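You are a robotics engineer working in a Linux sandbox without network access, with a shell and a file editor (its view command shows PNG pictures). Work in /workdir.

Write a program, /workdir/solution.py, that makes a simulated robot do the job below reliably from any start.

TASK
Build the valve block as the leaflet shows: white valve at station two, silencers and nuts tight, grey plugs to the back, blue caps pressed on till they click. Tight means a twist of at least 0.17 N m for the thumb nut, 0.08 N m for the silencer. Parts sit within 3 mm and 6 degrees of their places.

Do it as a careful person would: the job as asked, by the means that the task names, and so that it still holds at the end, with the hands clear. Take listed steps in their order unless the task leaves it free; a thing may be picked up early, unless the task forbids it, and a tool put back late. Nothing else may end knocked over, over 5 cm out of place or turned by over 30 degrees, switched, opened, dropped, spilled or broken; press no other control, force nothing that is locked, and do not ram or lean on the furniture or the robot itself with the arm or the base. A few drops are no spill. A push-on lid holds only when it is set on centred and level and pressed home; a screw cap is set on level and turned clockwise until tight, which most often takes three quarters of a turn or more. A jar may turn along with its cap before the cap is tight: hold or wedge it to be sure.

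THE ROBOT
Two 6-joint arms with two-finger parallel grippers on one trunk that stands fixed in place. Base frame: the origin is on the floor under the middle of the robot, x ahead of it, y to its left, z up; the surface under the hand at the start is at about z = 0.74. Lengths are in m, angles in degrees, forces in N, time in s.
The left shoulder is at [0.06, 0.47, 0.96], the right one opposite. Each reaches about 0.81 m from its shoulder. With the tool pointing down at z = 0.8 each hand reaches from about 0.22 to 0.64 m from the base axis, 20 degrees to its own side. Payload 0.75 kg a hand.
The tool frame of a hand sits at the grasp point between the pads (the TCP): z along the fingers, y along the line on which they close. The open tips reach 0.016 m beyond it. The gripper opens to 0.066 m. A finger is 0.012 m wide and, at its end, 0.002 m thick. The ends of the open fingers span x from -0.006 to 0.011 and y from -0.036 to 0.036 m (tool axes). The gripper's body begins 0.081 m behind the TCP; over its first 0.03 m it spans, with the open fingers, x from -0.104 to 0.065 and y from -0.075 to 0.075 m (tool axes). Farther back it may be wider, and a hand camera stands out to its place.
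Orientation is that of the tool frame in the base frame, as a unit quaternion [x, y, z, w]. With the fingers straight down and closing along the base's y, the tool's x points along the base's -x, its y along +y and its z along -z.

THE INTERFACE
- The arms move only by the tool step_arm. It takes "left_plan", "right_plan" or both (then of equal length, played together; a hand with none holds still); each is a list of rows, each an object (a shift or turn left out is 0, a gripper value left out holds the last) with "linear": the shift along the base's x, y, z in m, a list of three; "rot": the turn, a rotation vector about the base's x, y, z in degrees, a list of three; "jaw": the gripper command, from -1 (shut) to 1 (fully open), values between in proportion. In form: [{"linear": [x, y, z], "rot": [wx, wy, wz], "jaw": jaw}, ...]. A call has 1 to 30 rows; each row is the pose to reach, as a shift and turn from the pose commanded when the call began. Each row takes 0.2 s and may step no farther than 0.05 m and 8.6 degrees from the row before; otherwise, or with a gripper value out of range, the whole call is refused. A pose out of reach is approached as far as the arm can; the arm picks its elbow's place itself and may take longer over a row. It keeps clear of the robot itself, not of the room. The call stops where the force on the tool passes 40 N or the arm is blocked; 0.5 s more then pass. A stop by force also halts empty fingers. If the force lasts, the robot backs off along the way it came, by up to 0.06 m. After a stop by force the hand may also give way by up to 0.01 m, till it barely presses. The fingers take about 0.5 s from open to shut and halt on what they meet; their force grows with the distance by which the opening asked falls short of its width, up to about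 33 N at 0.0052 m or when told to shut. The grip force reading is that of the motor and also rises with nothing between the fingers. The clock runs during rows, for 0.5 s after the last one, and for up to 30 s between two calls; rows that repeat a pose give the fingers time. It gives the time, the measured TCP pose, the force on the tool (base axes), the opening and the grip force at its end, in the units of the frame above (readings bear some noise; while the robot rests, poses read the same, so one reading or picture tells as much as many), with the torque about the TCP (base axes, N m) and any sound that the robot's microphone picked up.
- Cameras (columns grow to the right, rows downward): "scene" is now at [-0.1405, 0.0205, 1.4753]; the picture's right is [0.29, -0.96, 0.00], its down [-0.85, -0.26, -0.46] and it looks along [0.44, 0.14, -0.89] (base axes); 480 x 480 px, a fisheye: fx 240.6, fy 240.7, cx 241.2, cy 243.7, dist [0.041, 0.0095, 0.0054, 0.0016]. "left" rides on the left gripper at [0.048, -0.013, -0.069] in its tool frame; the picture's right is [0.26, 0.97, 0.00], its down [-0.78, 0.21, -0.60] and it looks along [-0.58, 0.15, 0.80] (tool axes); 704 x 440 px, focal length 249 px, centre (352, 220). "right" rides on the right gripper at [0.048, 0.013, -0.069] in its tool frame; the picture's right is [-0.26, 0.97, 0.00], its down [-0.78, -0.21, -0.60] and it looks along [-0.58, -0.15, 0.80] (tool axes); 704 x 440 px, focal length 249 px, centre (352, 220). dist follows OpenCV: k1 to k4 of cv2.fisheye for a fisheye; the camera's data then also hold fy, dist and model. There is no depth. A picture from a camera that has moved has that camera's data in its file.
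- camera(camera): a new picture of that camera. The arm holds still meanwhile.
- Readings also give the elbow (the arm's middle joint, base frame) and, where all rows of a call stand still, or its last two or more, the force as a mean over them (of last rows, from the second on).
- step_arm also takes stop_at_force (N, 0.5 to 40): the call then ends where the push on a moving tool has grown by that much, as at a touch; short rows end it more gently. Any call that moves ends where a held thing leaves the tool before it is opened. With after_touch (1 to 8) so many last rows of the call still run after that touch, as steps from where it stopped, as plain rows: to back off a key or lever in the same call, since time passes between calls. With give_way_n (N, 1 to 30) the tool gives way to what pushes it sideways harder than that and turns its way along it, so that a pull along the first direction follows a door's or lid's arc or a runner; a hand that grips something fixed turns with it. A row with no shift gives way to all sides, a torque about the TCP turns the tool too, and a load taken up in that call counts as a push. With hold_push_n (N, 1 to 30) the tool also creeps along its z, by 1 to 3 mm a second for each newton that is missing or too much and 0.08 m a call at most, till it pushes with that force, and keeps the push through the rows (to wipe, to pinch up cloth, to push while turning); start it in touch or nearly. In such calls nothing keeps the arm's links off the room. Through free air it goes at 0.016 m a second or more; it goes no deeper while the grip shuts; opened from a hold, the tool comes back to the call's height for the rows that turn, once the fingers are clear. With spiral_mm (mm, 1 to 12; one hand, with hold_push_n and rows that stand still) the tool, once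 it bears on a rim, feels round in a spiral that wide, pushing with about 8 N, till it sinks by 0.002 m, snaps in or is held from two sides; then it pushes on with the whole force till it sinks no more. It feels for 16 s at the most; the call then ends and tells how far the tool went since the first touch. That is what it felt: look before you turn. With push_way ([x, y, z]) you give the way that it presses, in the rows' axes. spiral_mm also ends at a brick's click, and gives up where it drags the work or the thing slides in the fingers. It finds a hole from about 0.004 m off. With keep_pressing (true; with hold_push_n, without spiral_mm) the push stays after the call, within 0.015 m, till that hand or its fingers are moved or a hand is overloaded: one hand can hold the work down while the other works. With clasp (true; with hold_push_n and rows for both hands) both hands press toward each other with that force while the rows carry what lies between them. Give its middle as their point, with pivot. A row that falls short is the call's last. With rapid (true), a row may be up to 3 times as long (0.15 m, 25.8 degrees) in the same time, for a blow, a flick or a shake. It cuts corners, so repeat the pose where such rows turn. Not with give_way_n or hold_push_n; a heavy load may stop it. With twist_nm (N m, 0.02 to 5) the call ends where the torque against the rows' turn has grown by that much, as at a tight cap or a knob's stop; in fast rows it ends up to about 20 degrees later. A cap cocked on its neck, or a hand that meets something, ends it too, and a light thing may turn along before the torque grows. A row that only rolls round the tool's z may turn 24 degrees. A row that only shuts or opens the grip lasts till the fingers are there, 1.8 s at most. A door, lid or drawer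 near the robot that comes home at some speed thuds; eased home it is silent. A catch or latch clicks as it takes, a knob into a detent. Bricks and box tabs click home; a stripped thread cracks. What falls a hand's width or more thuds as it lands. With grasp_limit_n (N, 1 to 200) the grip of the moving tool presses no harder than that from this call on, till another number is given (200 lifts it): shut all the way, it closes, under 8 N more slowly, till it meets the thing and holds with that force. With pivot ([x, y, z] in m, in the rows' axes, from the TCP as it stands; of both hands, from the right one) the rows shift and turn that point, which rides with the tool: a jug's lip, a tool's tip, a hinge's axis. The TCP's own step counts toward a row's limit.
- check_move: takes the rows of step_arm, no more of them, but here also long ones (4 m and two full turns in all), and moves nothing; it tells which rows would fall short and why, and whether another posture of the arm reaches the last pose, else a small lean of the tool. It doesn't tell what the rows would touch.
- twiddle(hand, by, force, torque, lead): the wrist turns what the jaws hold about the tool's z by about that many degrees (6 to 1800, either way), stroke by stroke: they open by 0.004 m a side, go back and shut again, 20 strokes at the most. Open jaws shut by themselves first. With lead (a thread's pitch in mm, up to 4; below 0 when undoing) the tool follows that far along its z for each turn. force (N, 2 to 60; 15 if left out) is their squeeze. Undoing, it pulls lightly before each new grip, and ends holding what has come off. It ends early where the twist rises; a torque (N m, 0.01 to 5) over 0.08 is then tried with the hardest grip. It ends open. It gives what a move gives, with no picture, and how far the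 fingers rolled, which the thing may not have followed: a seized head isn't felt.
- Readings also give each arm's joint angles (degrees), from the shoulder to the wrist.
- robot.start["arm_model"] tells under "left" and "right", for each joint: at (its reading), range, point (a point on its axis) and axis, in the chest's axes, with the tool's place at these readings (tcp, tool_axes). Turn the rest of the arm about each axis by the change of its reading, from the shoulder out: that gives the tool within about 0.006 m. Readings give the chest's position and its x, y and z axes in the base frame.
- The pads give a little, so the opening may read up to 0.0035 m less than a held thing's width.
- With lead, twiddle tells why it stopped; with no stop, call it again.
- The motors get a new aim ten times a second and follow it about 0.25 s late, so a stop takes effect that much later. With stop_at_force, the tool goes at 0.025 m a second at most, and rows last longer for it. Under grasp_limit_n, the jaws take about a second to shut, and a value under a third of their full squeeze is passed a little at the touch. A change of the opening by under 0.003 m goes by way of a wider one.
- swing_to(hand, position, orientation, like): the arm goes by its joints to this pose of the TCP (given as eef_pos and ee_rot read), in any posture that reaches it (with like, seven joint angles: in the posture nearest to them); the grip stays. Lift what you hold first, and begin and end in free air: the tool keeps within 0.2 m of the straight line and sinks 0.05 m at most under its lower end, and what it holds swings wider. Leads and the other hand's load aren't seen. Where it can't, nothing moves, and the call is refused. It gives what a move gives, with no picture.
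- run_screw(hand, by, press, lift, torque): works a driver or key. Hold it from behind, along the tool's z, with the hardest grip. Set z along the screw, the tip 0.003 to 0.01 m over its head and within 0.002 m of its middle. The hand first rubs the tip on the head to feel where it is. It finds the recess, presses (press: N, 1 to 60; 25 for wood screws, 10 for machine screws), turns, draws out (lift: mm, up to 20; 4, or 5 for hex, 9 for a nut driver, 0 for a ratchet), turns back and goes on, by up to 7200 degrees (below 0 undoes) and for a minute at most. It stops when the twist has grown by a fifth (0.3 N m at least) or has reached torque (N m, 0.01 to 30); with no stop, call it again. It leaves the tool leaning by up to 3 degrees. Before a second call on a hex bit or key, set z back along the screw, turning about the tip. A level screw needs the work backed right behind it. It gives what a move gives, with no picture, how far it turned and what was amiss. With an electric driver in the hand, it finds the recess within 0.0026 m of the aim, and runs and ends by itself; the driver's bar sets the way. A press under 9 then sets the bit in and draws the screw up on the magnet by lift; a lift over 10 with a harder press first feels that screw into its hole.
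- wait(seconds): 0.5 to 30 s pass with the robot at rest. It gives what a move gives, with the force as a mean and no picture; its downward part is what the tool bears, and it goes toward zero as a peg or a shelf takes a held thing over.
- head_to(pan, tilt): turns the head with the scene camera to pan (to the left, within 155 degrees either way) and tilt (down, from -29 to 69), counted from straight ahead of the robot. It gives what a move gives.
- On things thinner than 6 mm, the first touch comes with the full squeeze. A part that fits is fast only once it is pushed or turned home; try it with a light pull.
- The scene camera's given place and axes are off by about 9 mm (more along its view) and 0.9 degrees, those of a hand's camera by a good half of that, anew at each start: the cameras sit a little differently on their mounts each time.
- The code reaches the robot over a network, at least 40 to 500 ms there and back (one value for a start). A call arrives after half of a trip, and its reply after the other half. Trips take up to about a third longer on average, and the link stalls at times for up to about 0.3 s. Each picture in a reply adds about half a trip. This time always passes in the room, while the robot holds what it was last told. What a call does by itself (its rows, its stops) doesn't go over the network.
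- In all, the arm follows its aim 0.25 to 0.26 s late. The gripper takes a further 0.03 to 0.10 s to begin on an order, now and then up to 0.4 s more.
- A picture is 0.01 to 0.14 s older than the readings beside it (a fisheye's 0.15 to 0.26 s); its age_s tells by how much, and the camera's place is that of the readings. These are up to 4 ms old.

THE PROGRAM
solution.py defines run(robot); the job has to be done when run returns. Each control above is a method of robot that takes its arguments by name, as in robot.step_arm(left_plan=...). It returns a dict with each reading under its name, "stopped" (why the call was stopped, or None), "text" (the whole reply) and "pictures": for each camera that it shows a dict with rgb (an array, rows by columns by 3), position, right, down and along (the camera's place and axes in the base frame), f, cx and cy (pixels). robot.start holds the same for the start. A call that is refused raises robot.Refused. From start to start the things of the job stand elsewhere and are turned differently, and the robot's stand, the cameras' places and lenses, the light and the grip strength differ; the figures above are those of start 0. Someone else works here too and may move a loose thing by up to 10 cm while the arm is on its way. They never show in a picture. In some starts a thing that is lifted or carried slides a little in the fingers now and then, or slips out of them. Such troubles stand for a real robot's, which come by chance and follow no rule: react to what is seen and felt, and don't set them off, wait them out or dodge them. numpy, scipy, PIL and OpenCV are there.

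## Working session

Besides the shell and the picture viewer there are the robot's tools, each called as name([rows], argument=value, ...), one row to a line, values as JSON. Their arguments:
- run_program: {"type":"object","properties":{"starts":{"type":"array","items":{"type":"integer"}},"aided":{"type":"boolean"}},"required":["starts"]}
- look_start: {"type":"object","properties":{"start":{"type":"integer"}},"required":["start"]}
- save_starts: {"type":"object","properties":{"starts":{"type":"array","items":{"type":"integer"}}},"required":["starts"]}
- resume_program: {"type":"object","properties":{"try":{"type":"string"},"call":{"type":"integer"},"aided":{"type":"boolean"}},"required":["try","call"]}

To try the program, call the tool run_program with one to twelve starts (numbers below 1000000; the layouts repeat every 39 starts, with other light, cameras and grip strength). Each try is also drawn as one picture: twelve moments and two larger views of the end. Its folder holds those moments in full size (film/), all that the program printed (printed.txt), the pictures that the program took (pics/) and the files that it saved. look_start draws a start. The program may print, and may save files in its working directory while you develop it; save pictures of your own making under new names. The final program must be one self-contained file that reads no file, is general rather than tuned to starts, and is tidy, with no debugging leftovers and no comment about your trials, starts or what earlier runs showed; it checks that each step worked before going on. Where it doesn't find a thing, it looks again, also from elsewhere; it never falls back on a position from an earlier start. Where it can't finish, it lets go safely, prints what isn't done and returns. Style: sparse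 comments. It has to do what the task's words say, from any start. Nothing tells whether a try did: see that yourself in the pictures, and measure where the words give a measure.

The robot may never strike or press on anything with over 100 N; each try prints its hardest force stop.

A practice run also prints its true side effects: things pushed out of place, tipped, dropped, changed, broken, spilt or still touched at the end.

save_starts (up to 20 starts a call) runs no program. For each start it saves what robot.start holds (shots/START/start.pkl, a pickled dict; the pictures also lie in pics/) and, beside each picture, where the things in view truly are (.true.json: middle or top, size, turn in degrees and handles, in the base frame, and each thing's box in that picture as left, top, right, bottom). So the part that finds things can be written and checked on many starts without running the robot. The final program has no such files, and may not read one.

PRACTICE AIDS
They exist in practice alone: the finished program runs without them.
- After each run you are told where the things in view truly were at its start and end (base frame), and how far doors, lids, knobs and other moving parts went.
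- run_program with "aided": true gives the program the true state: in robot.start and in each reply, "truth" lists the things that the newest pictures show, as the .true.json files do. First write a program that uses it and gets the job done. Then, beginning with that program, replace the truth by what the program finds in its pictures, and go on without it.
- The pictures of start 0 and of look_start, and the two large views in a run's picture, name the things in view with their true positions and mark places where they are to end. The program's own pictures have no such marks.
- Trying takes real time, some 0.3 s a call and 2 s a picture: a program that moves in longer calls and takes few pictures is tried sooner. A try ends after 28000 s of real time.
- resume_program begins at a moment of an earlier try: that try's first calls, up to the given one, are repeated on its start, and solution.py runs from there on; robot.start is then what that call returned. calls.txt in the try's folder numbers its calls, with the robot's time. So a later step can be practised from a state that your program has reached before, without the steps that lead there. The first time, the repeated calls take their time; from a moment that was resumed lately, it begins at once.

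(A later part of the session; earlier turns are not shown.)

```bash
cd /workdir; cat src/g_arm.py src/h_plan.py src/j_job.py
```

```text
# ---------------------------------------------------------------- calibration

def gravity(hand, q):
    """The arm's own weight as a torque on each joint (N m)."""
    T, points, axes = chain(hand, q)
    centres = (points[1] + points[2]) / 2, (points[2] + points[3]) / 2, 0.55 * points[4] + 0.45 * T[:3, 3]
    levers = sum((c - points) * (np.arange(6) <= last)[:, None] for c, last in zip(centres, (1, 2, 4)))
    return 0.00785 * (levers[:, 0] * axes[:, 1] - levers[:, 1] * axes[:, 0])


class Belief:
    """A Kalman filter over both arms' errors and the manifold's place on the table."""
    # Joint offsets, sag, shift and tilt of the stand, shift and turn of the camera.
    ARM = [0.9, 0.5, 0.4, 2, 3.5, 2.5] + [0.05, 0.1, 0.15, 0.15] + [6, 6, 6, 0.3, 0.3] + [0.25] * 3 + [0.12] * 3

    def __init__(self):
        self.x, self.cov = np.zeros(45), spread(*self.ARM, *self.ARM, 0, 0, 0)

    def errors(self, hand, x=None):
        return (self.x if x is None else x)[21 * HANDS.index(hand):][:21]

    def tool(self, hand, q, load, x=None):
        e = self.errors(hand, x)
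        return pose(e[10:13], (*e[13:15], 0)) @ forward(hand, q + e[:6] + np.r_[0, e[6:10], 0] * load)

    def lens(self, hand, x=None):
        e = self.errors(hand, x)
        return pose(e[15:18], e[18:])

    def joints(self, hand, T):
        e = self.errors(hand)
        q = backward(hand, inv(pose(e[10:13], (*e[13:15], 0))) @ T) - e[:6]
        return q - np.r_[0, e[6:10], 0] * gravity(hand, q)

    def manifold(self, x=None):
        x = self.x if x is None else x
        return pose((x[42], x[43], TABLE), (0, 0, x[44]))

    def put_manifold(self, T, shift, turn):
        self.x[42:] = T[0, 3], T[1, 3], yaw_of(T)
        self.doubt_manifold(shift, turn)

    def doubt_manifold(self, shift, turn):
        self.cov[42:, 42:] += spread(shift, shift, turn)

    def slopes(self, view, hand, x):
        here, A = inv(view(x)), np.zeros((6, 45))
        for k in np.r_[21 * HANDS.index(hand) + np.arange(21), 42:45]:
            A[:, k] = twist_of(here @ view(x + 0.01 * np.eye(45)[k])) / 0.01
        return A

    def update(self, view, hand, fit, floor):
        """view(x) is the manifold's pose in a picture for the state x; fit is where it was found."""
        x, prior = self.x, view(self.x)
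        A = self.slopes(view, hand, x)
        noise = np.linalg.inv(fit.information + 1e-6 * np.eye(6))
        pull = noise @ np.linalg.solve(A @ self.cov @ A.T + floor, twist_of(inv(prior) @ fit.T))
        for _ in range(4):
            gain = self.cov @ A.T @ np.linalg.inv(A @ self.cov @ A.T + floor + noise)
            x, last = self.x + gain @ (twist_of(inv(view(x)) @ fit.T) + pull + A @ (x - self.x)), x
            if abs(x - last).max() < 0.3:
                break
            A = self.slopes(view, hand, x)
        keep = np.eye(45) - gain @ A
        self.x, self.cov = x, keep @ self.cov @ keep.T + gain @ (floor + noise) @ gain.T


# ---------------------------------------------------------------- arms

JOINT_SIGNS = {"left": np.array([-1, 1, 1, -1, 1, -1]), "right": np.ones(6)}
SAG = np.array([0, 0.195, 0.09, 0.6, 0.6, 0])
FRICTION = np.array([0.13, 0.75, 0.45, 0.15, 0.28, 0.25])
# Each joint comes to a low pose from the same side, so that its friction always acts alike.
RUN_IN = np.array([0.6, 2.0, 1.4, -1.2, -3.0, 1.5])
OPEN = 66.0


def rows_between(hand, a, b, shift=45.0):
    """How many rows it takes to go straight from one set of joint angles to another."""
    n = 1
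    while True:
        Ts = [forward(hand, q) for q in np.linspace(a, b, n + 1)]
        worst = max(max(norm(t[:3]) / shift, norm(t[3:]) / 8.2) for t in (twist_of(inv(s) @ T) for s, T in zip(Ts, Ts[1:])))
        if worst <= 1:
            return n
        n = int(np.ceil(n * worst))


def play(plans, **options):
    """Runs rows of joint aims, a list for each arm. Returns why they were stopped, or None."""
    for first in range(0, len(next(iter(plans.values()))), 30):
        parts = {arm: aims[first:first + 30] for arm, aims in plans.items()}
        reply = next(iter(plans)).robot.step_arm(**{arm.hand + "_plan": arm.rows(aims) for arm, aims in parts.items()}, **options)
        for arm, aims in parts.items():
            arm.note(reply)
            arm.aim = arm.resting_aim() if reply["stopped"] else aims[-1]
        if reply["stopped"]:
            return reply["stopped"]
    return None


class Arm:
    def __init__(self, robot, hand, belief):
        self.robot, self.hand, self.belief = robot, hand, belief
        self.note(robot.start)
        self.aim, self.way = self.q, np.zeros(6)
        self.held, self.grip = None, None
        data = robot.start["pictures"][hand]
        side = 1 if hand == "left" else -1
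        self.given_mount = camera_pose({"position": (0.048, -0.0128 * side, -0.0694), "right": (0.2567 * side, 0.9665, 0),
                                        "down": (-0.7747, 0.2058 * side, -0.5978), "along": (-0.5778, 0.1535 * side, 0.8016)})
        self.mount = find_mount(data["rgb"], self.given_mount, self.width)

    def fused(self, q, T, turn_weight):
        weights = np.r_[1, 1, 1, [turn_weight] * 3]
        here = forward(self.hand, q)
        J = weights[:, None] * self.slopes(q)
        miss = weights * np.r_[(T - here)[:3, 3], turn_of(T @ inv(here))]
        return q + np.linalg.solve(J.T @ J + 4 * np.eye(6), J.T @ miss)

    def note(self, reply):
        read = {key[len(self.hand) + 1:]: np.array(value) for key, value in reply.items() if key.startswith(self.hand)}
        q = read["joint angles"][[0, 1, 3, 4, 5, 6]] * JOINT_SIGNS[self.hand]
        self.q = self.fused(q, pose(1000 * read["eef_pos"]), 0)
        self.width, self.text = 1000 * float(read["gripper_width"]), reply["text"]
        self.force, self.torque = read["contact_force"], read["ft_torque"]

    def slopes(self, q, point=(0, 0, 0)):
        """Shift (mm) and turn (degrees) of a point of the tool for a degree of each joint."""
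        T, points, axes = chain(self.hand, q)
        return np.c_[np.radians(np.cross(axes, apply(T, point) - points)), axes].T

    def tool(self, q=None):
        q = self.q if q is None else q
        return self.belief.tool(self.hand, q, gravity(self.hand, q))

    def joints(self, T):
        return self.belief.joints(self.hand, T)

    def rows(self, aims):
        start = forward(self.hand, self.aim)
        return [{"linear": ((T - start)[:3, 3] / 1000).tolist(), "rot": turn_of(T @ inv(start)).tolist()}
                for T in (forward(self.hand, q) for q in aims)]

    def resting_aim(self):
        return self.q - SAG * gravity(self.hand, self.q)

    def renew_aim(self):
        """Makes the commanded pose a known one; needs free air."""
        self.aim = self.q
        T = forward(self.hand, self.aim)
        self.note(self.robot.swing_to(hand=self.hand, position=(T[:3, 3] / 1000).tolist(),
                                      orientation=Rotation.from_matrix(T[:3, :3]).as_quat().tolist()))

    def command(self, aims, shift=45.0, **options):
        rows = [self.aim]
        for aim in aims:
            rows += list(np.linspace(rows[-1], aim, rows_between(self.hand, rows[-1], aim, shift) + 1)[1:])
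        return play({self: rows[1:]}, **options)

    def aims_for(self, path):
        """What to command so that the joints follow the path despite their sag and friction."""
        aims, last = [], self.q
        for q in path:
            load = gravity(self.hand, q)
            self.way, last = np.clip(self.way + (q - last) / 0.15, -1, 1), q
            aims.append(q - SAG * load + self.way * (FRICTION + [0, 0.058 * load[1], 0, 0, 0, 0]))
        return aims

    def move(self, path, **options):
        return self.command(self.aims_for(path), **options)

    def run_in(self, T, path=(), **options):
        """Goes along the path and on to T, and reckons the command, which drifts, from where it ends."""
        stopped = self.move([*path, *(self.joints(T) - k * RUN_IN for k in (1, 1, 0.5, 0.15, 0, 0))], **options)
        if not stopped:
            self.aim = self.aims_for([self.q])[0]
        return stopped

    def ease(self, push=(0, 0, 0), **options):
        """Aims the arm so that it stays where it is, or pushes by aiming so many mm beyond."""
        self.way = np.zeros(6)
        beyond = self.joints(pose(push) @ self.tool()) - self.joints(self.tool())
        return self.command([self.resting_aim() + wrap(beyond)] * 2, **options)

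    def roll(self, to, step=23.0, **options):
        angles = np.linspace(self.aim[5], to, 2 + int(abs(to - self.aim[5]) / step))[1:]
        return play({self: [np.r_[self.aim[:5], a] for a in angles]}, **options)

    def jaws(self, width, limit=200):
        row = {"jaw": float(np.clip(2 * width / OPEN - 1, -1, 1))}
        self.note(self.robot.step_arm(**{self.hand + "_plan": [row]}, grasp_limit_n=limit))

    def miss(self, T, point):
        here = self.tool()
        return np.r_[apply(T, point) - apply(here, point), turn_of(T @ inv(here))]

    def edge_to(self, T, point, **options):
        """A small step toward T in which no joint but the last turns back against its friction."""
        weights = np.array([1, 1, 0.5, 0.5, 0.5, 1])
        A = np.vstack([weights[:, None] * self.slopes(self.q, point) * np.sign(RUN_IN), 0.1 * np.eye(6)])
        miss = self.miss(T, point)
        wanted = miss - np.clip(0.5 * miss, -0.5, 0.5)
        step = lsq_linear(A, np.r_[weights * wanted, np.zeros(6)], ([0, 0, 0, 0, 0, -np.inf], np.inf), method="bvls").x
        return self.command([self.aim + np.sign(RUN_IN) * step] * 2, **options)

    def look(self):
        data = self.robot.camera(camera=self.hand)["pictures"][self.hand]
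        self.q = self.fused(self.q, camera_pose(data) @ inv(self.given_mount), 3)
        picture = Picture(data["rgb"], self.camera())
        picture.cover(fingers(round(self.width)), self.tool())
        return picture

    def camera(self, q=None):
        return self.tool(q) @ self.mount @ self.belief.lens(self.hand)


# ---------------------------------------------------------------- planning

Grip = collections.namedtuple("Grip", "T width lean cost")
PAD = np.array([3.1, 0, 11.0])
STRAIGHTEST = 30.0


@functools.lru_cache(None)
def hand_points(width):
    """Points on the fingers, and sparser ones on the camera and the gripper's body."""
    tips = [(x, side * (width / 2 + y), 16 - d) for side in (-1, 1) for d in range(0, 57, 4)
            for x in np.linspace(-1.7 - 0.364 * d, 8 + 0.21 * d, 4 + d // 8) for y in np.linspace(0.1 * d, 2.4 + 0.433 * d, 2 + d // 20)]
    body = [(x, side * (width / 2 + y), -50) for side in (-1, 1) for x in range(-30, 27, 8) for y in (6, 13, 20, 28)]
    body += list(itertools.product((40, 50, 60), range(-25, 26, 10), [-60]))
    body += list(itertools.product(np.linspace(-104, 65, 17), np.linspace(-75, 75, 15), [-81]))
    return np.array(tips), np.array(body, float)


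class Relief:
    """A height map of what stands on the table, widened by several margins."""
    CELL, CORNER, MARGINS = 2.0, np.array([60.0, -900.0]), (2, 4, 6, 10, 14)

    def __init__(self, things):
        heights = np.full((900, 520), TABLE, np.float32)
        solids = [apply(thing.T, corners) for thing in things for corners in thing.shape.corners]
        for P in sorted(solids, key=lambda P: P[:, 2].max()):
            cells = (16 * (P[:, :2] - self.CORNER) / self.CELL).astype(np.int32)
            cv2.fillConvexPoly(heights, cv2.convexHull(cells), P[:, 2].max(), shift=4)
        self.maps = [cv2.dilate(heights, cv2.getStructuringElement(cv2.MORPH_ELLIPSE, (m + 1, m + 1))) for m in self.MARGINS]

    def over(self, points, level):
        """How far the lowest of the points is over the relief."""
        i, j = np.clip((points[:, :2] - self.CORNER) / self.CELL + 0.5, 0, (519, 899)).astype(int).T
        return (points[:, 2] - self.maps[level][j, i]).min()

    def crowding(self, T, width):
        tips, body = (apply(T, P) for P in hand_points(round(width)))
        for level, cost in ((2, 0), (1, 3), (0, 12)):
            if self.over(tips, level) > -2.5 and self.over(body, level + 2) > 3 + 4 * level:
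                return cost
        return np.inf


def pinch(centre, tip_height, yaw, lean, pad=PAD):
    """The tool's pose with the pads over centre and the lowest corner of the tips at tip_height."""
    R = rz(yaw) @ DOWN @ ry(-lean)
    low = apply(R, [[-1.7, 0, 16], [8, 0, 16]])[:, 2].min()
    return tr(*(np.array(centre) - apply(R, pad)[:2]), tip_height - low) @ R


# Where a part can be pinched: centre, height of the fingertips, the tool's yaw, width and a cost.
PINCHES = {"silencer": [((0, 0), 27, 0, 16, 0)], "seal": [((0, 0), -2, 0, 56, 0)],
           "valve": [((0, 0), 15, 90, 22, 0), ((0, 0), 15, 0, 54, 8)], "bar": [((0, 0), 1, 0, 16, 0)],
           "nut": [((0, 0), 3, 0, 24, 0)], "coil": [((0, 0), 12, 90, 22, 0)], "cap": [((0, 0), 3, 0, 17.5, 0)]}
PINCHES["white valve"] = PINCHES["valve"]
LEANS = (0, 8, -8, 16, -16, 24, -24, 30, -30, 36, 42, 48, 54)


@functools.lru_cache(None)
def grips_for(kind):
    pad = PAD * [kind not in ("silencer", "nut"), 1, 1]
    return [Grip(pinch(centre, height, yaw + half, lean, pad), width, lean, cost + (lean / 8) ** 2)
            for centre, height, yaw, width, cost in PINCHES[kind] for lean in LEANS
            for half in ((0,) if len(symmetries(kind)) > 1 else (0, 180))]


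def symmetries(kind):
    return [rz(a) for a in range(0, 360, 15 if kind in ROUND else 180 if kind in ("seal", "bar") else 360)]


def strain(q):
    if not within_range(q) or q[2] < STRAIGHTEST:
        return np.inf
    return (max(0, 60 - q[2]) / 8) ** 2 + (max(0, abs(q[5]) - 150) / 6) ** 2 + abs(q[5]) / 200


def best_pose(arm, poses, relief, width):
    """The cost and the pose of the easiest of some tool poses."""
    best = np.inf, None
    for T in poses:
        cost = strain(arm.joints(tr(z=15) @ T))
        if cost < best[0]:
            cost += relief.crowding(T, width)
            if cost < best[0]:
                best = cost, T
    return best


def raised(arm, q, height):
    """The joint angles with the tool at least that high, drawn in where the reach ends."""
    T = arm.tool(q)
    if T[2, 3] >= height:
        return q
    T[2, 3] = height
    inward = unit((SHOULDER[arm.hand] - apply(T, (0, 0, -HAND))) * [1, 1, 0])
    while True:
        up = arm.joints(T)
        if up[2] >= min(STRAIGHTEST, q[2]) - 2:
            up[5] = q[5] + wrap(up[5] - q[5])
            return up
        T = pose(inward) @ T


# ---------------------------------------------------------------- the job

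PARK = {"left": tr(300, 620, 1000) @ DOWN, "right": tr(300, -620, 1000) @ DOWN}
FIT_FLOOR = spread(0.25, 0.25, 0.25, 0.08, 0.08, 0.08)


class Job:
    def __init__(self, robot):
        self.robot, self.belief = robot, Belief()
        self.arms = [Arm(robot, hand, self.belief) for hand in HANDS]
        self.manifold = Thing("manifold", np.eye(4))
        self.things = [self.manifold]

    def relief(self, *without):
        return Relief([t for t in self.things if t not in without])

    def follow_manifold(self):
        self.manifold.T = self.belief.manifold()
        for thing in self.things:
            if thing.seat is not None:
                thing.T = self.manifold.T @ thing.seat

    def route(self, arm, goal):
        """Joint angles that lead over everything on the table to the goal."""
        relief = self.relief(arm.held)
        points = np.vstack(hand_points(round(arm.width)))
        if arm.held:
            points = np.vstack([points, apply(arm.grip, arm.held.shape.edges[:, :3])])
        line = np.linspace(arm.q, goal, 2 * rows_between(arm.hand, arm.q, goal, 30) + 1)
        tools = [arm.tool(q) for q in line]
        height = max(T[2, 3] - relief.over(apply(T, points), 4) for T in tools) + 25
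        path = [raised(arm, q, height) for q in line[::2]]
        up = [raised(arm, arm.q, z) for z in np.arange(tools[0][2, 3] + 12, height - 8, 25)]
        down = [raised(arm, goal, z) for z in np.arange(tools[-1][2, 3], height - 8, 25)]
        return up + path[:len(up) > 0] + path + path[-1:] * (len(down) > 0) + down[::-1]

    def travel(self, arm, T):
        for other in self.arms:
            if other is not arm:
                self.park(other)
        if arm.run_in(T, self.route(arm, arm.joints(T) - RUN_IN)):
            raise Trouble("the arm was stopped on its way")

    def park(self, arm):
        if norm((arm.tool() - PARK[arm.hand])[:3, 3]) > 50:
            arm.move(self.route(arm, arm.joints(PARK[arm.hand])))

    def see_manifold(self, arm, picture, reach=4):
        """Finds the manifold in a picture and learns from it. Returns whether it was found."""
        belief, hand, q, load = self.belief, arm.hand, arm.q, gravity(arm.hand, arm.q)
        assumed = picture.camera
        shape, others = self.manifold.shape, [t for t in self.things if t.seat is not None or t is arm.held]

        def view(x):
            return assumed @ inv(belief.tool(hand, q, load, x) @ arm.mount @ belief.lens(hand, x)) @ belief.manifold(x)

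        A, T = belief.slopes(view, hand, belief.x), view(belief.x)
        cov = A @ belief.cov @ A.T + FIT_FLOOR
        fit = picture.fit(shape, T, cov, (4, 3, 2, 2), others)
        wide = cov + spread(reach, reach, 0, 0, 0, reach / 2)
        shift, turns = np.sqrt(max(wide[0, 0], wide[1, 1])), min(4, round(np.sqrt(wide[5, 5]) / 1.5))
        radii = (10, 8, 6, 4, 3, 2, 2, 2) if shift > 8 else (6, 4, 3, 2, 2, 2)
        starts = picture.search(shape, T, min(3 * round(shift), 48), 3, 3 * np.arange(-turns, turns + 1), others)
        moved = max((picture.fit(shape, T, wide, radii, others, start) for start in starts + [T]), key=lambda f: f.quality)
        if max(fit.quality, moved.quality) < 0.5 or moved.seen < 40:
            return False
        if moved.quality > fit.quality + 0.04:
            belief.doubt_manifold(reach, reach / 2)
            fit = moved
        belief.update(view, hand, fit, FIT_FLOOR)
        self.follow_manifold()
        picture.camera = arm.camera()
        return True
```

```bash
cd /workdir; cat dev/ex_common.py dev/harness.py dev/ex1.py dev/mk.sh dev/o.sh dev/lib.py dev/show.py
```

```text
def viewpoint(arm, target, distance, yaw, lean):
    R = rz(yaw) @ DOWN @ ry(-lean)
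    return pose(target - apply(R @ arm.mount, distance * unit([0, -0.4, 1]))) @ R

def setup(job):
    seen = {}
    def gather():
        for t in truths(): seen[t['name'], tuple(t['centre'])] = t
    gather(); job.belief.put_manifold(truth_pose(true_near('manifold', np.eye(4))), .5, .3); job.follow_manifold()
    for arm in job.arms: arm.renew_aim(); arm.jaws(3)
    for arm in job.arms:
        for x, dist, yaw, lean in ((40, 270, 20, 10), (60, 230, -60, 0), (100, 200, 70, 10), (0, 220, 0, 30), (110, 190, 140, 0)):
            tg = min((apply(job.manifold.T, (s * x, 0, 30)) for s in (-1, 1)), key=lambda p: norm(p - SHOULDER[arm.hand])); d = tg - SHOULDER[arm.hand]
            T = viewpoint(arm, tg, dist, np.degrees(np.arctan2(d[1], d[0])) + yaw * (1 if arm.hand == 'left' else -1), lean)
            if strain(arm.joints(T)) < 99:
                job.travel(arm, T); log('cal', job.see_manifold(arm, arm.look())); gather()
        log(arm.hand, job.belief.errors(arm.hand))
    for t in seen.values():
        k = [k for k, n in NAMES.items() if n == t['name']]
        if k and k[0] != 'manifold': job.things.append(Thing(k[0], truth_pose(t))); log(k[0], t['centre'], t['yaw'], t['tilt'])
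    checkpoint('setup')

def plan(job, thing, seat):
    rel = job.relief(thing); best = (np.inf,); S = symmetries(thing.kind)
    for arm in job.arms:
        for g in grips_for(thing.kind):
            if g.cost >= best[0]: continue
            c1, A = best_pose(arm, [thing.T @ s @ g.T for s in S], rel, min(OPEN, g.width + 18))
            if c1 + g.cost >= best[0]: continue
            c2, B = best_pose(arm, [job.manifold.T @ seat @ s @ g.T for s in S], rel, g.width + 6)
            if c1 + c2 + g.cost < best[0]: best = (c1 + c2 + g.cost, arm, g, A, B, thing)
    return best

def see_part(job, arm, thing, pic):
    rnd = thing.kind in ROUND
    f = pic.fit(thing.shape, thing.T, spread(3, 3, 1, .3, .3, .01 if rnd else 3), (8, 6, 4, 3, 2, 2))
    log('part', thing.kind, f.quality, int(f.seen), twist_of(inv(thing.T) @ f.T)); thing.T = f.T

def see_held(job, arm, pic):
    t = arm.held; T = arm.tool() @ arm.grip; rnd = t.kind in ROUND
    f = pic.fit(t.shape, T, spread(2, 2, 2, 2, 2, .01 if rnd else 2), (8, 6, 4, 3, 2, 2, 2))
    if abs(twist_of(inv(T) @ f.T)).max() > .7: log('held', t.kind, f.quality, int(f.seen), twist_of(inv(T) @ f.T))
    arm.grip = inv(arm.tool()) @ f.T; t.T = f.T

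def pick(job, arm, thing, g, A):
    G = inv(thing.T) @ A; log('PICK', thing.kind, arm.hand, 'lean', g.lean, 'w', g.width, arm.joints(A))
    arm.jaws(OPEN if g.width > 30 else 56); job.travel(arm, tr(z=55) @ A); see_part(job, arm, thing, arm.look())
    arm.jaws(min(OPEN, g.width + 18))
    for z in (25, 8, 0): arm.edge_to(tr(z=z) @ thing.T @ G, PAD)
    see_part(job, arm, thing, arm.look())
    arm.jaws(0); log('shut', arm.width, arm.miss(thing.T @ G, PAD)); arm.held, arm.grip = thing, inv(arm.tool()) @ thing.T
    arm.move([raised(arm, arm.q, arm.tool()[2, 3] + z) for z in (10, 25, 40, 40, 40)]); see_held(job, arm, arm.look()); log('lifted', arm.width)
    return G

def state(job, arm, seat, tag):
    t = arm.held; p = arm.look(); see_held(job, arm, p); job.see_manifold(arm, p); t.T = arm.tool() @ arm.grip
    R = inv(job.manifold.T @ seat) @ t.T
    log(tag, 'est', R[:3, 3], yaw_of(R), tilt_of(R), 'truth', rel_truth(t.kind, t.T), 'F', arm.force, 'w', arm.width)

def goal(job, arm, seat, z):
    t = arm.held; now = arm.tool() @ arm.grip; T = job.manifold.T @ seat @ tr(z=z); a = yaw_of(inv(T) @ now)
    return T @ rz(a if t.kind in ROUND else 180 * round(a / 180)) @ inv(arm.grip)

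def rel(job, arm, seat):
    R = inv(job.manifold.T @ seat) @ arm.tool() @ arm.grip
    return np.r_[R[:3, 3], wrap(yaw_of(R), 180), tilt_of(R)].round(1)

def hover(job, arm, seat, B, off=(0, 0)):
    t = arm.held; L = LEAD_IN[t.kind]
    if B is not None: job.travel(arm, tr(z=L + 18) @ B); job.belief.doubt_manifold(.5, .2); state(job, arm, seat, 'hover')
    else:
        q = arm.joints(goal(job, arm, seat @ tr(*off), L + 18))
        arm.move([raised(arm, arm.q, arm.tool(q)[2, 3] - 8)] * 2 + [q - k * RUN_IN for k in (1, 1, 0.5, 0.15, 0, 0)], shift=12)
    s = []
    for z in (14, 10, 6, 2):
        T = goal(job, arm, seat @ tr(*off), L + z); arm.edge_to(T, arm.grip[:3, 3]); s.append(rz(-arm.q[0])[:3,:3] @ arm.miss(T, arm.grip[:3, 3])[:3])
    log(' miss', *np.round(s, 1))
    state(job, arm, seat, 'over')

def lower(job, arm, seat, dz, n):
    d = arm.joints(tr(z=-dz) @ arm.tool()) - arm.joints(arm.tool()); s = []
    for k in range(n):
        z = arm.tool()[2, 3]; arm.command([arm.aim + d, arm.aim + d]); s.append(np.r_[rel(job, arm, seat)[:3], arm.force[2]])
        if arm.force[2] > 9: break
    log('  down', *s)

def release(job, arm, seat):
    t = arm.held; arm.jaws(min(OPEN, arm.width + 10)); arm.held = None; t.seat = seat; job.follow_manifold()
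    arm.move([raised(arm, arm.q, arm.tool()[2, 3] + z) for z in (10, 25, 45, 45, 45)]); arm.renew_aim(); p = arm.look(); job.belief.doubt_manifold(.7, .3); job.see_manifold(arm, p); see_part(job, arm, t, p)
    log('RELEASED', t.kind, seat[:3, 3], 'truth', rel_truth(t.kind, t.T))

def choose(job, kind, seat):
    return min((plan(job, t, seat) for t in job.things if t.seat is None and t.kind == kind.split()[-1]), key=lambda p: p[0])

def home_in(arm, T, point, tol, room=14):
    """ends 0..4 mm over T"""
    for attempt in range(4):
        s = []
        for _ in range(12):
            miss = arm.miss(T, point); height = -miss[2]; s.append(miss[:3].round(1))
            if height < 4 and norm(miss[:2]) < tol * (1 + attempt / 4): log('  home', *s); return True
            if height < 1: break
            arm.edge_to(tr(z=max(2, 0.6 * height - 1)) @ T, point)
        log('  AGAIN', *s)
        arm.run_in(tr(z=room) @ T)
    return False

def descend(arm, T, point):
    s = []; lag = 0
    while True:
        height = -arm.miss(T, point)[2]
        if lag > 4 or height < -2: break
        step = np.clip(height + 1, 3, 6); arm.edge_to(tr(z=height - step - .5) @ T, point)
        m = arm.miss(T, point); lag = max(0, lag + step - (height + m[2])); s.append(np.r_[-m[:3], arm.force[2]].round(1))
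    log('  down', *s); return height

def over(job, arm, seat, B, tol=.9):
    t = arm.held; L = LEAD_IN[t.kind]
    job.travel(arm, tr(z=L + 16) @ B); job.belief.doubt_manifold(.5, .2); state(job, arm, seat, 'hover')
    T = goal(job, arm, seat, L); m = arm.miss(T, arm.grip[:3, 3])
    if norm(m[:2]) > 3 or norm(m[3:]) > 1.5: log('  rerun', m); arm.run_in(tr(z=14) @ T)
    home_in(arm, T, arm.grip[:3, 3], tol)

def screw(job, arm, seat, n, tq, f=12):
    t = arm.held; w = arm.width
    arm.ease((0, 0, -3))
    for k in range(n):
        st = arm.roll(165, twist_nm=tq); log('stroke', k, (inv(job.manifold.T @ seat) @ arm.tool())[:3, 3], arm.q, 'F', arm.force, 'T', arm.torque, arm.width, REC.last['clock'])
        if st: arm.look(); log(rel_truth(t.kind, t.T)); checkpoint('stopped'); return
        if k == 0: arm.ease()
        arm.jaws(w + 7); arm.roll(-165); p = arm.look(); job.belief.doubt_manifold(.5, .2); job.see_manifold(arm, p); log('  back', (inv(job.manifold.T @ seat) @ arm.tool())[:3, 3], 'truth', rel_truth(t.kind, t.T), job.belief.x[42:])
        arm.jaws(0, f)
        if arm.width < 5: raise Trouble('lost')

def hold_at(arm, T):
    q = arm.joints(T); q[5] = arm.q[5]; arm.way[:] = 0
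    arm.command([q - SAG * gravity(arm.hand, q)] * 2)

def screw(job, arm, seat, n, tq, f, tip):
    t = arm.held; w = arm.width
    def where(): return (inv(job.manifold.T @ seat) @ arm.tool())[:3, 3]
    def axis(): return job.manifold.T @ seat @ tr(z=tip + 16) @ DOWN
    arm.ease((0, 0, -3))
    for k in range(n):
        st = arm.roll(165, twist_nm=tq); log('stroke', k, where(), arm.q, 'F', arm.force, 'T', arm.torque, arm.width, REC.last['clock'])
        if st: arm.look(); log(rel_truth(t.kind, t.T)); checkpoint('stopped'); return
        if k == 0: arm.ease()
        arm.jaws(w + 6); arm.roll(-165); p = arm.look(); job.belief.doubt_manifold(.5, .2); job.see_manifold(arm, p); log('  back', where(), 'truth', rel_truth(t.kind, t.T), job.belief.x[42:])
        if k == 0:
            T = axis(); T = T @ rz(-163 - arm.joints(T)[5])
            arm.run_in(tr(z=8) @ T); home_in(arm, tr(z=-2) @ T, (0, 0, 11), .8, 10); arm.ease(); log('  centred', where())
        arm.jaws(0, f)
        if arm.width < 5: raise Trouble('lost')


# ======== dev harness
import pickle, time, os, sys, traceback
cv2.setNumThreads(1)
np.set_printoptions(linewidth=220, suppress=True, precision=2)
OUT = open('out.txt', 'w')
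def log(*a):
    print('#%d' % REC.n, *[round(float(x), 2) if isinstance(x, (float, np.floating)) else x for x in a], file=OUT, flush=True)
class Rec:
    def __init__(s, robot):
        s._r = robot; s.start = robot.start; s.Refused = robot.Refused; s.n = 0; s.log = []; s.truth = robot.start.get('truth'); s.last = robot.start
    def __getattr__(s, name):
        if name.startswith('__'): raise AttributeError(name)
        def f(**k):
            r = getattr(s._r, name)(**k); s.n += 1
            if r.get('truth') and name == 'camera': s.truth = r['truth']
            if 'clock' in r: s.last = r
            s.log.append(dict(n=s.n, name=name, k=k, r={a: b for a, b in r.items() if a != 'pictures'}))
            ex = [l for l in r['text'].split('\n') if l and not l.startswith(('left_', 'right_', 'chest', 'head', 'clock', 'left joints', 'right joints', 'taken', 'stops so far'))]
            if ex or r['stopped']: log('   >>', name, r['stopped'], ex)
            return r
        return f
def truth_pose(t):
    T = pose([t['centre'][0] * 1000, t['centre'][1] * 1000, t['foot_top_z'][0] * 1000]) @ rz(t['yaw'])
    return T @ tr(y={'valve coil': -5.5}.get(t['name'], 0))
NAMES = {'manifold': 'valve manifold', 'seal': 'seal plate', 'bar': 'clamp bar', 'valve': 'solenoid valve', 'white valve': 'solenoid valve', 'coil': 'valve coil', 'cap': 'coil cap', 'nut': 'thumb nut', 'silencer': 'silencer'}
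def truths():
    t = REC.truth or []
    return t['things'] if isinstance(t, dict) else t
def true_near(kind, T):
    c = [t for t in truths() if NAMES[kind] in t['name']]
    return min(c, key=lambda t: norm((truth_pose(t) - T)[:3, 3])) if c else None
def rel_truth(kind, T):
    t, m = true_near(kind, T), true_near('manifold', T)
    if not t or not m: return None
    R = inv(truth_pose(m)) @ truth_pose(t)
    return np.r_[R[:3, 3], yaw_of(R), t['tilt']].round(1)
PICS = []
_look = Arm.look
def look(self):
    p = _look(self); p.n = REC.n
    p.rec = dict(n=REC.n, hand=self.hand, q=self.q, width=self.width, camera=p.camera, tool=self.tool(), mount=self.mount, fits=[], truth=truths(),
                 things=[(t.kind, t.T, t.seat is not None, t is self.held) for t in JOB.things]); PICS.append(p.rec)
    return p
Arm.look = look
_fit = Picture.fit
def fit_(self, shape, T, *a, **k):
    f = _fit(self, shape, T, *a, **k)
    if hasattr(self, 'rec'): self.rec['fits'].append((([n for n, s in SHAPES.items() if s is shape] + ['manifold'])[0], inv(self.camera) @ T, inv(self.camera) @ f.T, f.quality, f.seen))
    return f
Picture.fit = fit_
_upd = Belief.update
def upd(self, view, hand, fit, floor):
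    d = twist_of(inv(view(self.x)) @ fit.T)
    if abs(d).max() > .7: log('manifold', hand, 'q', fit.quality, 'seen', int(fit.seen), d)
    _upd(self, view, hand, fit, floor)
Belief.update = upd
MOVES = []
_play = play
def play(plans, **o):
    before = {a: (a.q, a.aim) for a in plans}; r = _play(plans, **o)
    for a in plans: MOVES.append(dict(n=REC.n, hand=a.hand, q0=before[a][0], aim0=before[a][1], aims=np.array(plans[a]), q=a.q, held=a.held and a.held.kind, stopped=r, force=a.force, torque=a.torque))
    return r
class P_(pickle.Pickler):
    def persistent_id(s, o):
        if o is REC: return 'REC'
        if isinstance(o, type) and globals().get(o.__name__) is o and o.__module__ == Job.__module__: return 'class:' + o.__name__
        if isinstance(o, Shape):
            for n, x in SHAPES.items():
                if x is o: return 'shape:' + n
def freeze(o, memo):
    if id(o) in memo: return memo[id(o)]
    if o is REC: return ('@', 'REC')
    if isinstance(o, Shape):
        for n, x in SHAPES.items():
            if x is o: return ('@', 'SHAPES[%r]' % n)
    if isinstance(o, list): return [freeze(x, memo) for x in o]
    if isinstance(o, tuple): return ('#', type(o).__name__, [freeze(x, memo) for x in o])
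    if isinstance(o, dict): return {k: freeze(x, memo) for k, x in o.items()}
    if type(o).__module__ == Job.__module__ and hasattr(o, '__dict__'):
        d = memo[id(o)] = {'@class': type(o).__name__}; d.update({k: freeze(x, memo) for k, x in o.__dict__.items()}); return d
    return o
def thaw(o, memo):
    if id(o) in memo: return memo[id(o)]
    if isinstance(o, tuple):
        if o[0] == '@': return eval(o[1])
        x = [thaw(x, memo) for x in o[2]]; return tuple(x) if o[1] == 'tuple' else globals()[o[1]](*x)
    if isinstance(o, list): return [thaw(x, memo) for x in o]
    if isinstance(o, dict):
        if '@class' not in o: return {k: thaw(x, memo) for k, x in o.items()}
        c = globals()[o['@class']]; r = memo[id(o)] = c.__new__(c); r.__dict__.update({k: thaw(x, memo) for k, x in o.items() if k != '@class'}); return r
    return o
def checkpoint(tag=''):
    os.makedirs('ck', exist_ok=True); pickle.dump(freeze(JOB, {}), open('ck/%d.pkl' % REC.n, 'wb')); log('CHECKPOINT', tag, 'clock', REC.last['clock'], 'cpu', time.process_time())
def run(robot):
    global REC, JOB
    REC = Rec(robot)
    try:
        if RESUME:
            REC.n = RESUME[1]; JOB = thaw(pickle.load(open('/workdir/runs/%s/ck/%d.pkl' % RESUME, 'rb')), {})
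        else: JOB = Job(REC)
        main(JOB)
    except Exception:
        log(traceback.format_exc()); print(traceback.format_exc()[-500:])
    finally:
        pickle.dump(dict(log=REC.log, pics=PICS, moves=MOVES), open('log.pkl', 'wb'))
exec(open('/workdir/dev/ex_common.py').read())
def slide(job, arm, stud, d):
    p = apply(job.manifold.T, (*stud, 0)); rel = job.relief(job.manifold)
    c, A = min((best_pose(arm, [pose(p) @ pinch((0, 0), 52, a, lean) for a in (90, 270)], rel, 30) for lean in (0, 8, -8)), key=lambda c: c[0])
    arm.jaws(34); job.travel(arm, tr(z=45) @ A); arm.run_in(tr(z=12) @ A); home_in(arm, A, PAD, 2); arm.jaws(0); log('post', arm.width); arm.ease()
    T = arm.tool(); arm.move([arm.joints(pose(np.r_[d, 0] * s) @ T) for s in np.r_[np.linspace(.1, 1, 10), 1]]); log('slid', arm.miss(pose(np.r_[d, 0]) @ T, PAD), arm.force, arm.width)
    arm.ease(); arm.jaws(30); arm.move([raised(arm, arm.q, arm.tool()[2, 3] + z) for z in (10, 25, 45, 70, 70)]); arm.look()
    M = truth_pose(true_near('manifold', T)); log('moved', twist_of(inv(job.manifold.T) @ M)); job.belief.put_manifold(M, 1, .5); job.follow_manifold()
def main(job):
    setup(job)
    for kind, seat in [STEPS[2], STEPS[3], STEPS[7], STEPS[10], STEPS[14]]:
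        c, arm, g, A, B, thing = choose(job, kind, seat)
        pick(job, arm, thing, g, A)
        for k in range(3):
            over(job, arm, seat, B); h = descend(arm, goal(job, arm, seat, 0), arm.grip[:3, 3])
            state(job, arm, seat, 'down')
            if h < 3.5: break
        if kind == 'cap':
            checkpoint('cap')
            for z in (15, 20, 25): arm.ease((0, 0, -z)); state(job, arm, seat, 'press')
        arm.ease(); release(job, arm, seat); checkpoint(kind)
    kind, seat = STEPS[9]
    c, arm, g, A, B, thing = choose(job, kind, seat)
    pick(job, arm, thing, g, A)
    B = B @ rz(-160 - arm.joints(B)[5])
    over(job, arm, seat, B); checkpoint('over'); h = descend(arm, goal(job, arm, seat, 0), arm.grip[:3, 3])
    state(job, arm, seat, 'down'); checkpoint('down')
    screw(job, arm, seat, 12, 0.08, 200, 6)
    for tq, step in ((.12, 23), (.16, 23), (.2, 23), (.25, 23), (.3, 23)):
        arm.jaws(31); arm.roll(-165); arm.jaws(0)
        st = arm.roll(-70, step, twist_nm=tq); log(tq, arm.q[5], arm.torque, arm.width, REC.last[arm.hand + '_grasp_force']); arm.look(); log(rel_truth(kind, thing.T))
    release(job, arm, seat)
    slide(job, arm, STUDS[1], (0, 65))
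#!/bin/bash
# mk.sh experiment.py [run call]
cd /workdir; cat src/[a-z]_*.py dev/harness.py dev/$1 > solution.py
if [ -n "$2" ]; then echo "RESUME=('$2',$3)" >> solution.py; else echo "RESUME=None" >> solution.py; fi
python -c "import ast;ast.parse(open('solution.py').read())"
#!/bin/bash
cat $(ls -d /workdir/runs/* | tail -1)/out.txt | cut -c1-${1:-260}
import os,glob,pickle,json,sys
os.environ['OMP_NUM_THREADS']='1'
exec(''.join(open(f).read() for f in sorted(glob.glob('/workdir/src/[a-z]_*.py'))))
np.set_printoptions(linewidth=220,suppress=True,precision=2)
def rundir(n,st='*'): return sorted(glob.glob(f'/workdir/runs/{int(n):03d}_start{st}'))[0]
def loadlog(n,st='*'): return pickle.load(open(rundir(n,st)+'/log.pkl','rb'))
def jt(m):
    T,p,a=chain(m['hand'],m['q']); return np.cross(a,T[:3,3]-p)@m['force']/1000+a@m['torque']
from lib import *
# show.py run[:start] cols scale n n n [crop=x0,y0,x1,y1] [plain]
r=sys.argv[1].split(':'); d=rundir(*r); cols=int(sys.argv[2]); sc=float(sys.argv[3]); crop=[0,0,704,440]; ns=[]; plain=False
for a in sys.argv[4:]:
    if a.startswith('crop='): crop=[int(x) for x in a[5:].split(',')]
    elif a=='plain': plain=True
    else: ns.append(int(a))
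P={p['n']:p for p in loadlog(*r)['pics']}; ims=[]
files=sorted([f for f in glob.glob(d+'/pics/*t.png') if '/000_' not in f],key=lambda f:int(f.split('/')[-1].split('_')[0])); files=dict(zip(sorted(P)[::-1],files[::-1]))
for n in ns:
    n=min(P,key=lambda k:abs(k-n+.1)); p=P[n]; im=cv2.resize(cv2.imread(files[n]),None,fx=sc,fy=sc,interpolation=cv2.INTER_CUBIC if sc>=1 else cv2.INTER_AREA); best={}
    for k,T0,T,q,seen in p['fits']:
        key=[b for b in best if b[0]==k and norm(best[b][0][:3,3]-T[:3,3])<(150 if k=='manifold' else 25)]; key=key[0] if key else (k,len(best))
        if key not in best or q>best[key][1]: best[key]=(T,q)
    for (k,_),(T,q) in ([] if plain else best.items()):
        E=SHAPES[k].outline(inv(T)[:3,3]); X=apply(T,E[:,:3])
        for u in project(X[X[:,2]>5]):
            if abs(u).max()<2000: cv2.circle(im,tuple(np.round(((u+.5)*sc-.5)*16).astype(int)),8,(0,255,0) if k=='manifold' else (0,255,255) if k=='seal' else (0,0,255),-1,cv2.LINE_AA,4)
    c=(np.array(crop)*sc).astype(int); im=im[c[1]:c[3],c[0]:c[2]].copy(); cv2.putText(im,str(n),(2,14),0,.5,(0,255,255),1); ims.append(im)
ims+=[ims[0]*0]*(-len(ims)%cols)
cv2.imwrite('/tmp/a.png',np.vstack([np.hstack(ims[i:i+cols]) for i in range(0,len(ims),cols)]))
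```

View /workdir/start0/pics/000_scene.png

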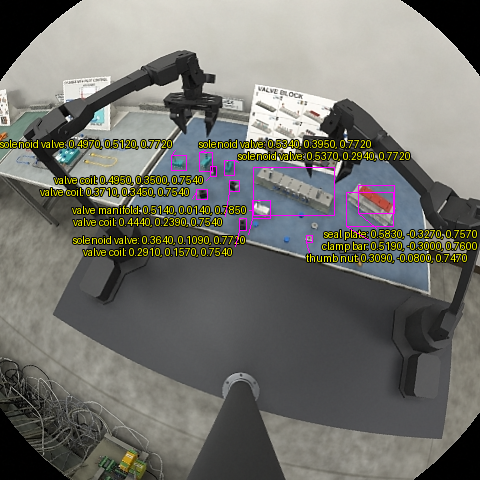

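```bash
cd /workdir; cat dev/top.py dev/reach.py dev/sc.py; python - <<'E'
import json,glob
print(open(glob.glob('/workdir/shots/3/pics/*scene*.true.json')[0]).read()[:1200])
E
```

```text
from reach import *
import sys
def sproj(c,P):
    P=apply(inv(campose(c)),P); r=np.hypot(P[...,0],P[...,1]); t=np.arctan2(r,P[...,2]); k=c['dist']; d=t*(1+k[0]*t**2+k[1]*t**4+k[2]*t**6+k[3]*t**8)/r
    return np.stack([c['f']*P[...,0]*d+c['cx'],c['fy']*P[...,1]*d+c['cy']],-1)
if __name__=='__main__':
  ims=[];s=3
  for st in map(int,sys.argv[1:]):
    c=pickle.load(open(f'../shots/{st}/start.pkl','rb'))['pictures']['scene']
    X,Y=np.meshgrid(np.arange(950,50,-s),np.arange(780,-780,-s),indexing='ij'); uv=sproj(c,np.stack([X,Y,0*X+745],-1))
    im=cv2.remap(np.ascontiguousarray(c['rgb'][:,:,::-1]),uv.astype(np.float32),None,cv2.INTER_CUBIC)
    for y in(470,-470): cv2.circle(im,((780-y)//s,(950-60)//s),580//s,(0,255,255),1)
    cv2.putText(im,str(st),(5,20),0,.7,(0,0,255),2); ims.append(im)
  cv2.imwrite('/tmp/a.png',np.vstack([np.hstack(ims[i:i+3]) for i in range(0,len(ims),3)]))
from fit0 import *
exec(open('../src/c_kin.py').read())
def things(st):
    T={}
    for f in glob.glob(f'../shots/{st}/pics/*.true.json'):
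        for t in json.load(open(f))['things']: T[(t['name'],tuple(t['centre']))]=t
    return list(T.values())
def need(h,P,yaws):
    for lean in range(0,70,2):
        for y in yaws:
            T=P@rz(y)@DOWN@ry(-lean); w=T[:3,3]-HAND*T[:3,2]-SHOULDER[h]
            if norm(w)<597: return lean
    return 99
if __name__=='__main__':
  for st in range(39):
    T=things(st); m=[t for t in T if t['name']=='valve manifold'][0]; M=pose([m['centre'][0]*1000,m['centre'][1]*1000,740])@rz(m['yaw'])
    R=range(0,360,15); Q=range(0,360,90)
    b=lambda P,y:min(need(h,P,y) for h in HANDS)
    P=lambda t:pose(np.array(t['centre'])*1000)@rz(t['yaw'])
    print('%2d'%st,M[:2,3].astype(int),int(m['yaw']),'sil',[b(M@tr(x,8,55),R) for x in(-134,134)],'nut',[b(M@tr(x,-16,98),R) for x in(-98,98)],'sealR',need('right',M@tr(0,0,46),(0,180)),'L',need('left',M@tr(0,0,46),(0,180)),
      'coilL',[need('left',M@tr(x,13,90),Q) for x in(-60,-20,20,60)],'R',[need('right',M@tr(x,13,90),Q) for x in(-60,-20,20,60)],
      'pick',max(b(P(t),R) for t in T if 'solenoid' in t['name']),max(b(P(t),Q) for t in T if 'valve coil' in t['name']),max([b(P(t),(0,180)) for t in T if 'seal' in t['name']]+[0]))
from lib import *
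import time
E=[];ims=[]
for i in range(39):
    S=pickle.load(open(f'../shots/{i}/start.pkl','rb')); tt={t['name']:t for f in glob.glob(f'../shots/{i}/pics/*.true.json') for t in json.load(open(f))['things']}
    t0=time.time(); R=find_in_scene(S['pictures']['scene']); row=[i]
    for (T,s),n in zip(R,('valve manifold','leaflet')):
        t=tt.get(n); row+=[*(T[:2,3]-np.array(t['centre'][:2])*1000),wrap(yaw_of(T)-t['yaw'],180),s*100] if t else [0,0,0,s*100]
    E.append(row)
E=np.round(E).astype(int); print(np.hstack([E[:13],E[13:26],E[26:]]),time.time()-t0)
{"time_s": 0.0, "things": [{"name": "valve manifold", "centre": [0.529, 0.029, 0.785], "size": [0.316, 0.1, 0.091], "yaw": -95.0, "tilt": 0, "foot_top_z": [0.74, 0.831], "box": [234, 297, 314, 336]}, {"name": "seal plate", "centre": [0.606, -0.313, 0.757], "size": [0.152, 0.056, 0.004], "yaw": -90.0, "tilt": 0, "foot_top_z": [0.755, 0.759], "box": [336, 302, 371, 322]}, {"name": "clamp bar", "centre": [0.536, -0.312, 0.76], "size": [0.216, 0.016, 0.01], "yaw": -90.0, "tilt": 0, "foot_top_z": [0.755, 0.765], "box": [329, 314, 380, 334]}, {"name": "solenoid valve", "centre": [0.541, 0.327, 0.772], "size": [0.022, 0.056, 0.065], "yaw": 80.0, "tilt": 0, "foot_top_z": [0.74, 0.805], "box": [200, 292, 212, 307]}, {"name": "valve coil", "centre": [0.456, 0.345, 0.754], "size": [0.022, 0.037, 0.028], "yaw": 130.0, "tilt": 0, "foot_top_z": [0.74, 0.768], "box": [191, 307, 198, 318]}, {"name": "solenoid valve", "centre": [0.696, 0.217, 0.772], "size": [0.022, 0.056, 0.065], "yaw": -20.0, "tilt": 0, "foot_top_z": [0.74, 0.805], "box": [233, 271, 245, 286]}, {"name": "valve coil", "centre": [0.285, 0.165, 0.754], "size": [0.022, 0.037, 0.028], "yaw": -41.0, "tilt": 0, "foot_top_z": [0.74, 0.76
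```

```bash
cd /workdir/dev; python reach.py; python top.py 3 7 14 17 23 27 33 38 16
```

```text
 0 [514  14] -101 sil [0, 0] nut [0, 0] sealR 24 L 28 coilL [10, 18, 28, 40] R [50, 34, 22, 12] pick 0 0 0
 1 [542 -31] -112 sil [20, 0] nut [16, 0] sealR 20 L 99 coilL [30, 36, 44, 54] R [42, 28, 16, 4] pick 24 0 0
 2 [429 -34] -94 sil [0, 0] nut [0, 0] sealR 0 L 12 coilL [0, 10, 22, 34] R [14, 2, 0, 0] pick 0 34 0
 3 [529  29] -95 sil [0, 0] nut [0, 4] sealR 38 L 24 coilL [10, 18, 30, 44] R [99, 50, 36, 22] pick 26 12 0
 4 [489 -61] -88 sil [0, 0] nut [2, 0] sealR 0 L 36 coilL [22, 34, 48, 99] R [22, 10, 0, 0] pick 28 16 0
 5 [486 -35] -89 sil [0, 0] nut [0, 0] sealR 6 L 26 coilL [14, 26, 38, 54] R [30, 18, 6, 0] pick 10 0 0
 6 [553   8] -101 sil [8, 0] nut [8, 2] sealR 36 L 99 coilL [22, 30, 40, 54] R [99, 48, 34, 22] pick 8 0 0
 7 [ 440 -107] -89 sil [0, 0] nut [0, 0] sealR 0 L 36 coilL [22, 34, 48, 99] R [0, 0, 0, 0] pick 0 8 0
 8 [412 -42] -92 sil [0, 0] nut [0, 0] sealR 0 L 10 coilL [0, 8, 20, 32] R [8, 0, 0, 0] pick 2 16 0
 9 [464  64] -92 sil [0, 0] nut [0, 0] sealR 28 L 0 coilL [0, 0, 2, 14] R [56, 40, 26, 14] pick 0 0 0
10 [464 -23] -90 sil [0, 0] nut [0, 0] sealR 4 L 16 coilL [4, 16, 28, 40] R [26, 14, 2, 0] pick 2 0 0
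11 [491  21] -91 sil [0, 0] nut [0, 0] sealR 24 L 12 coilL [0, 10, 24, 36] R [50, 34, 22, 12] pick 10 24 0
12 [548  40] -73 sil [0, 20] nut [0, 18] sealR 99 L 20 coilL [6, 18, 30, 42] R [99, 52, 42, 32] pick 0 0 0
13 [510   7] -81 sil [0, 0] nut [0, 0] sealR 32 L 18 coilL [6, 18, 30, 42] R [50, 34, 24, 14] pick 14 0 0
14 [584  24] -93 sil [8, 12] nut [8, 14] sealR 99 L 99 coilL [26, 36, 52, 99] R [99, 99, 99, 42] pick 14 0 0
15 [483  51] -90 sil [0, 0] nut [0, 0] sealR 30 L 0 coilL [0, 0, 12, 24] R [62, 42, 30, 18] pick 6 26 0
16 [ 485 -130] -90 sil [12, 0] nut [4, 0] sealR 0 L 99 coilL [44, 62, 99, 99] R [2, 0, 0, 0] pick 52 26 0
17 [ 571 -145] 91 sil [0, 26] nut [0, 26] sealR 6 L 99 coilL [99, 99, 99, 99] R [0, 0, 6, 14] pick 28 0 0
18 [553  51] -74 sil [0, 22] nut [0, 20] sealR 99 L 18 coilL [6, 18, 28, 42] R [99, 62, 46, 38] pick 10 0 0
19 [435  70] -90 sil [0, 0] nut [0, 0] sealR 24 L 0 coilL [0, 0, 0, 4] R [48, 34, 22, 10] pick 0 10 0
20 [500 -92] -87 sil [6, 0] nut [10, 0] sealR 0 L 50 coilL [32, 46, 99, 99] R [14, 4, 0, 0] pick 24 26 0
21 [567  47] -90 sil [0, 14] nut [0, 16] sealR 99 L 34 coilL [16, 26, 38, 60] R [99, 99, 99, 44] pick 24 38 0
22 [ 468 -187] -87 sil [0, 0] nut [0, 0] sealR 0 L 99 coilL [56, 99, 99, 99] R [0, 0, 0, 0] pick 40 18 0
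23 [524 -41] -91 sil [4, 0] nut [6, 0] sealR 16 L 46 coilL [28, 44, 64, 99] R [42, 28, 14, 4] pick 56 54 99
24 [488 -34] -67 sil [0, 0] nut [0, 0] sealR 12 L 20 coilL [6, 18, 30, 42] R [18, 12, 8, 4] pick 16 0 0
25 [521  67] -81 sil [0, 12] nut [0, 14] sealR 99 L 6 coilL [0, 6, 18, 30] R [99, 99, 48, 34] pick 20 0 0
26 [ 468 -136] -85 sil [8, 0] nut [0, 0] sealR 0 L 54 coilL [34, 48, 99, 99] R [0, 0, 0, 0] pick 20 0 0
27 [488  22] -90 sil [0, 0] nut [0, 0] sealR 24 L 10 coilL [0, 10, 22, 34] R [50, 34, 22, 10] pick 10 56 0
28 [480  32] -89 sil [0, 0] nut [0, 0] sealR 24 L 6 coilL [0, 4, 16, 28] R [50, 36, 24, 12] pick 4 34 0
29 [535 -84] 80 sil [0, 16] nut [0, 28] sealR 6 L 99 coilL [99, 99, 50, 36] R [0, 0, 10, 22] pick 16 10 0
30 [485  20] -90 sil [0, 0] nut [0, 0] sealR 22 L 10 coilL [0, 10, 22, 34] R [48, 34, 22, 10] pick 2 22 0
31 [410 -16] -96 sil [0, 0] nut [0, 0] sealR 0 L 2 coilL [0, 2, 12, 24] R [14, 2, 0, 0] pick 16 10 0
32 [444  53] -88 sil [0, 0] nut [0, 0] sealR 20 L 0 coilL [0, 0, 0, 12] R [46, 32, 20, 8] pick 0 4 0
33 [485  70] -90 sil [0, 0] nut [0, 4] sealR 38 L 0 coilL [0, 0, 6, 18] R [99, 52, 36, 24] pick 14 0 0
34 [566 -89] -94 sil [24, 0] nut [26, 0] sealR 18 L 99 coilL [66, 99, 99, 99] R [42, 26, 16, 6] pick 16 26 0
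35 [ 502 -200] -93 sil [4, 0] nut [0, 0] sealR 0 L 99 coilL [99, 99, 99, 99] R [0, 0, 0, 0] pick 30 0 0
36 [493 -69] -84 sil [0, 0] nut [4, 0] sealR 0 L 36 coilL [22, 34, 48, 99] R [18, 8, 0, 0] pick 34 0 0
37 [557 -98] -105 sil [32, 0] nut [30, 0] sealR 10 L 99 coilL [56, 99, 99, 99] R [32, 20, 8, 0] pick 0 10 0
38 [541 -29] -93 sil [6, 0] nut [8, 0] sealR 26 L 56 coilL [28, 42, 99, 99] R [54, 38, 24, 12] pick 22 44 99
```

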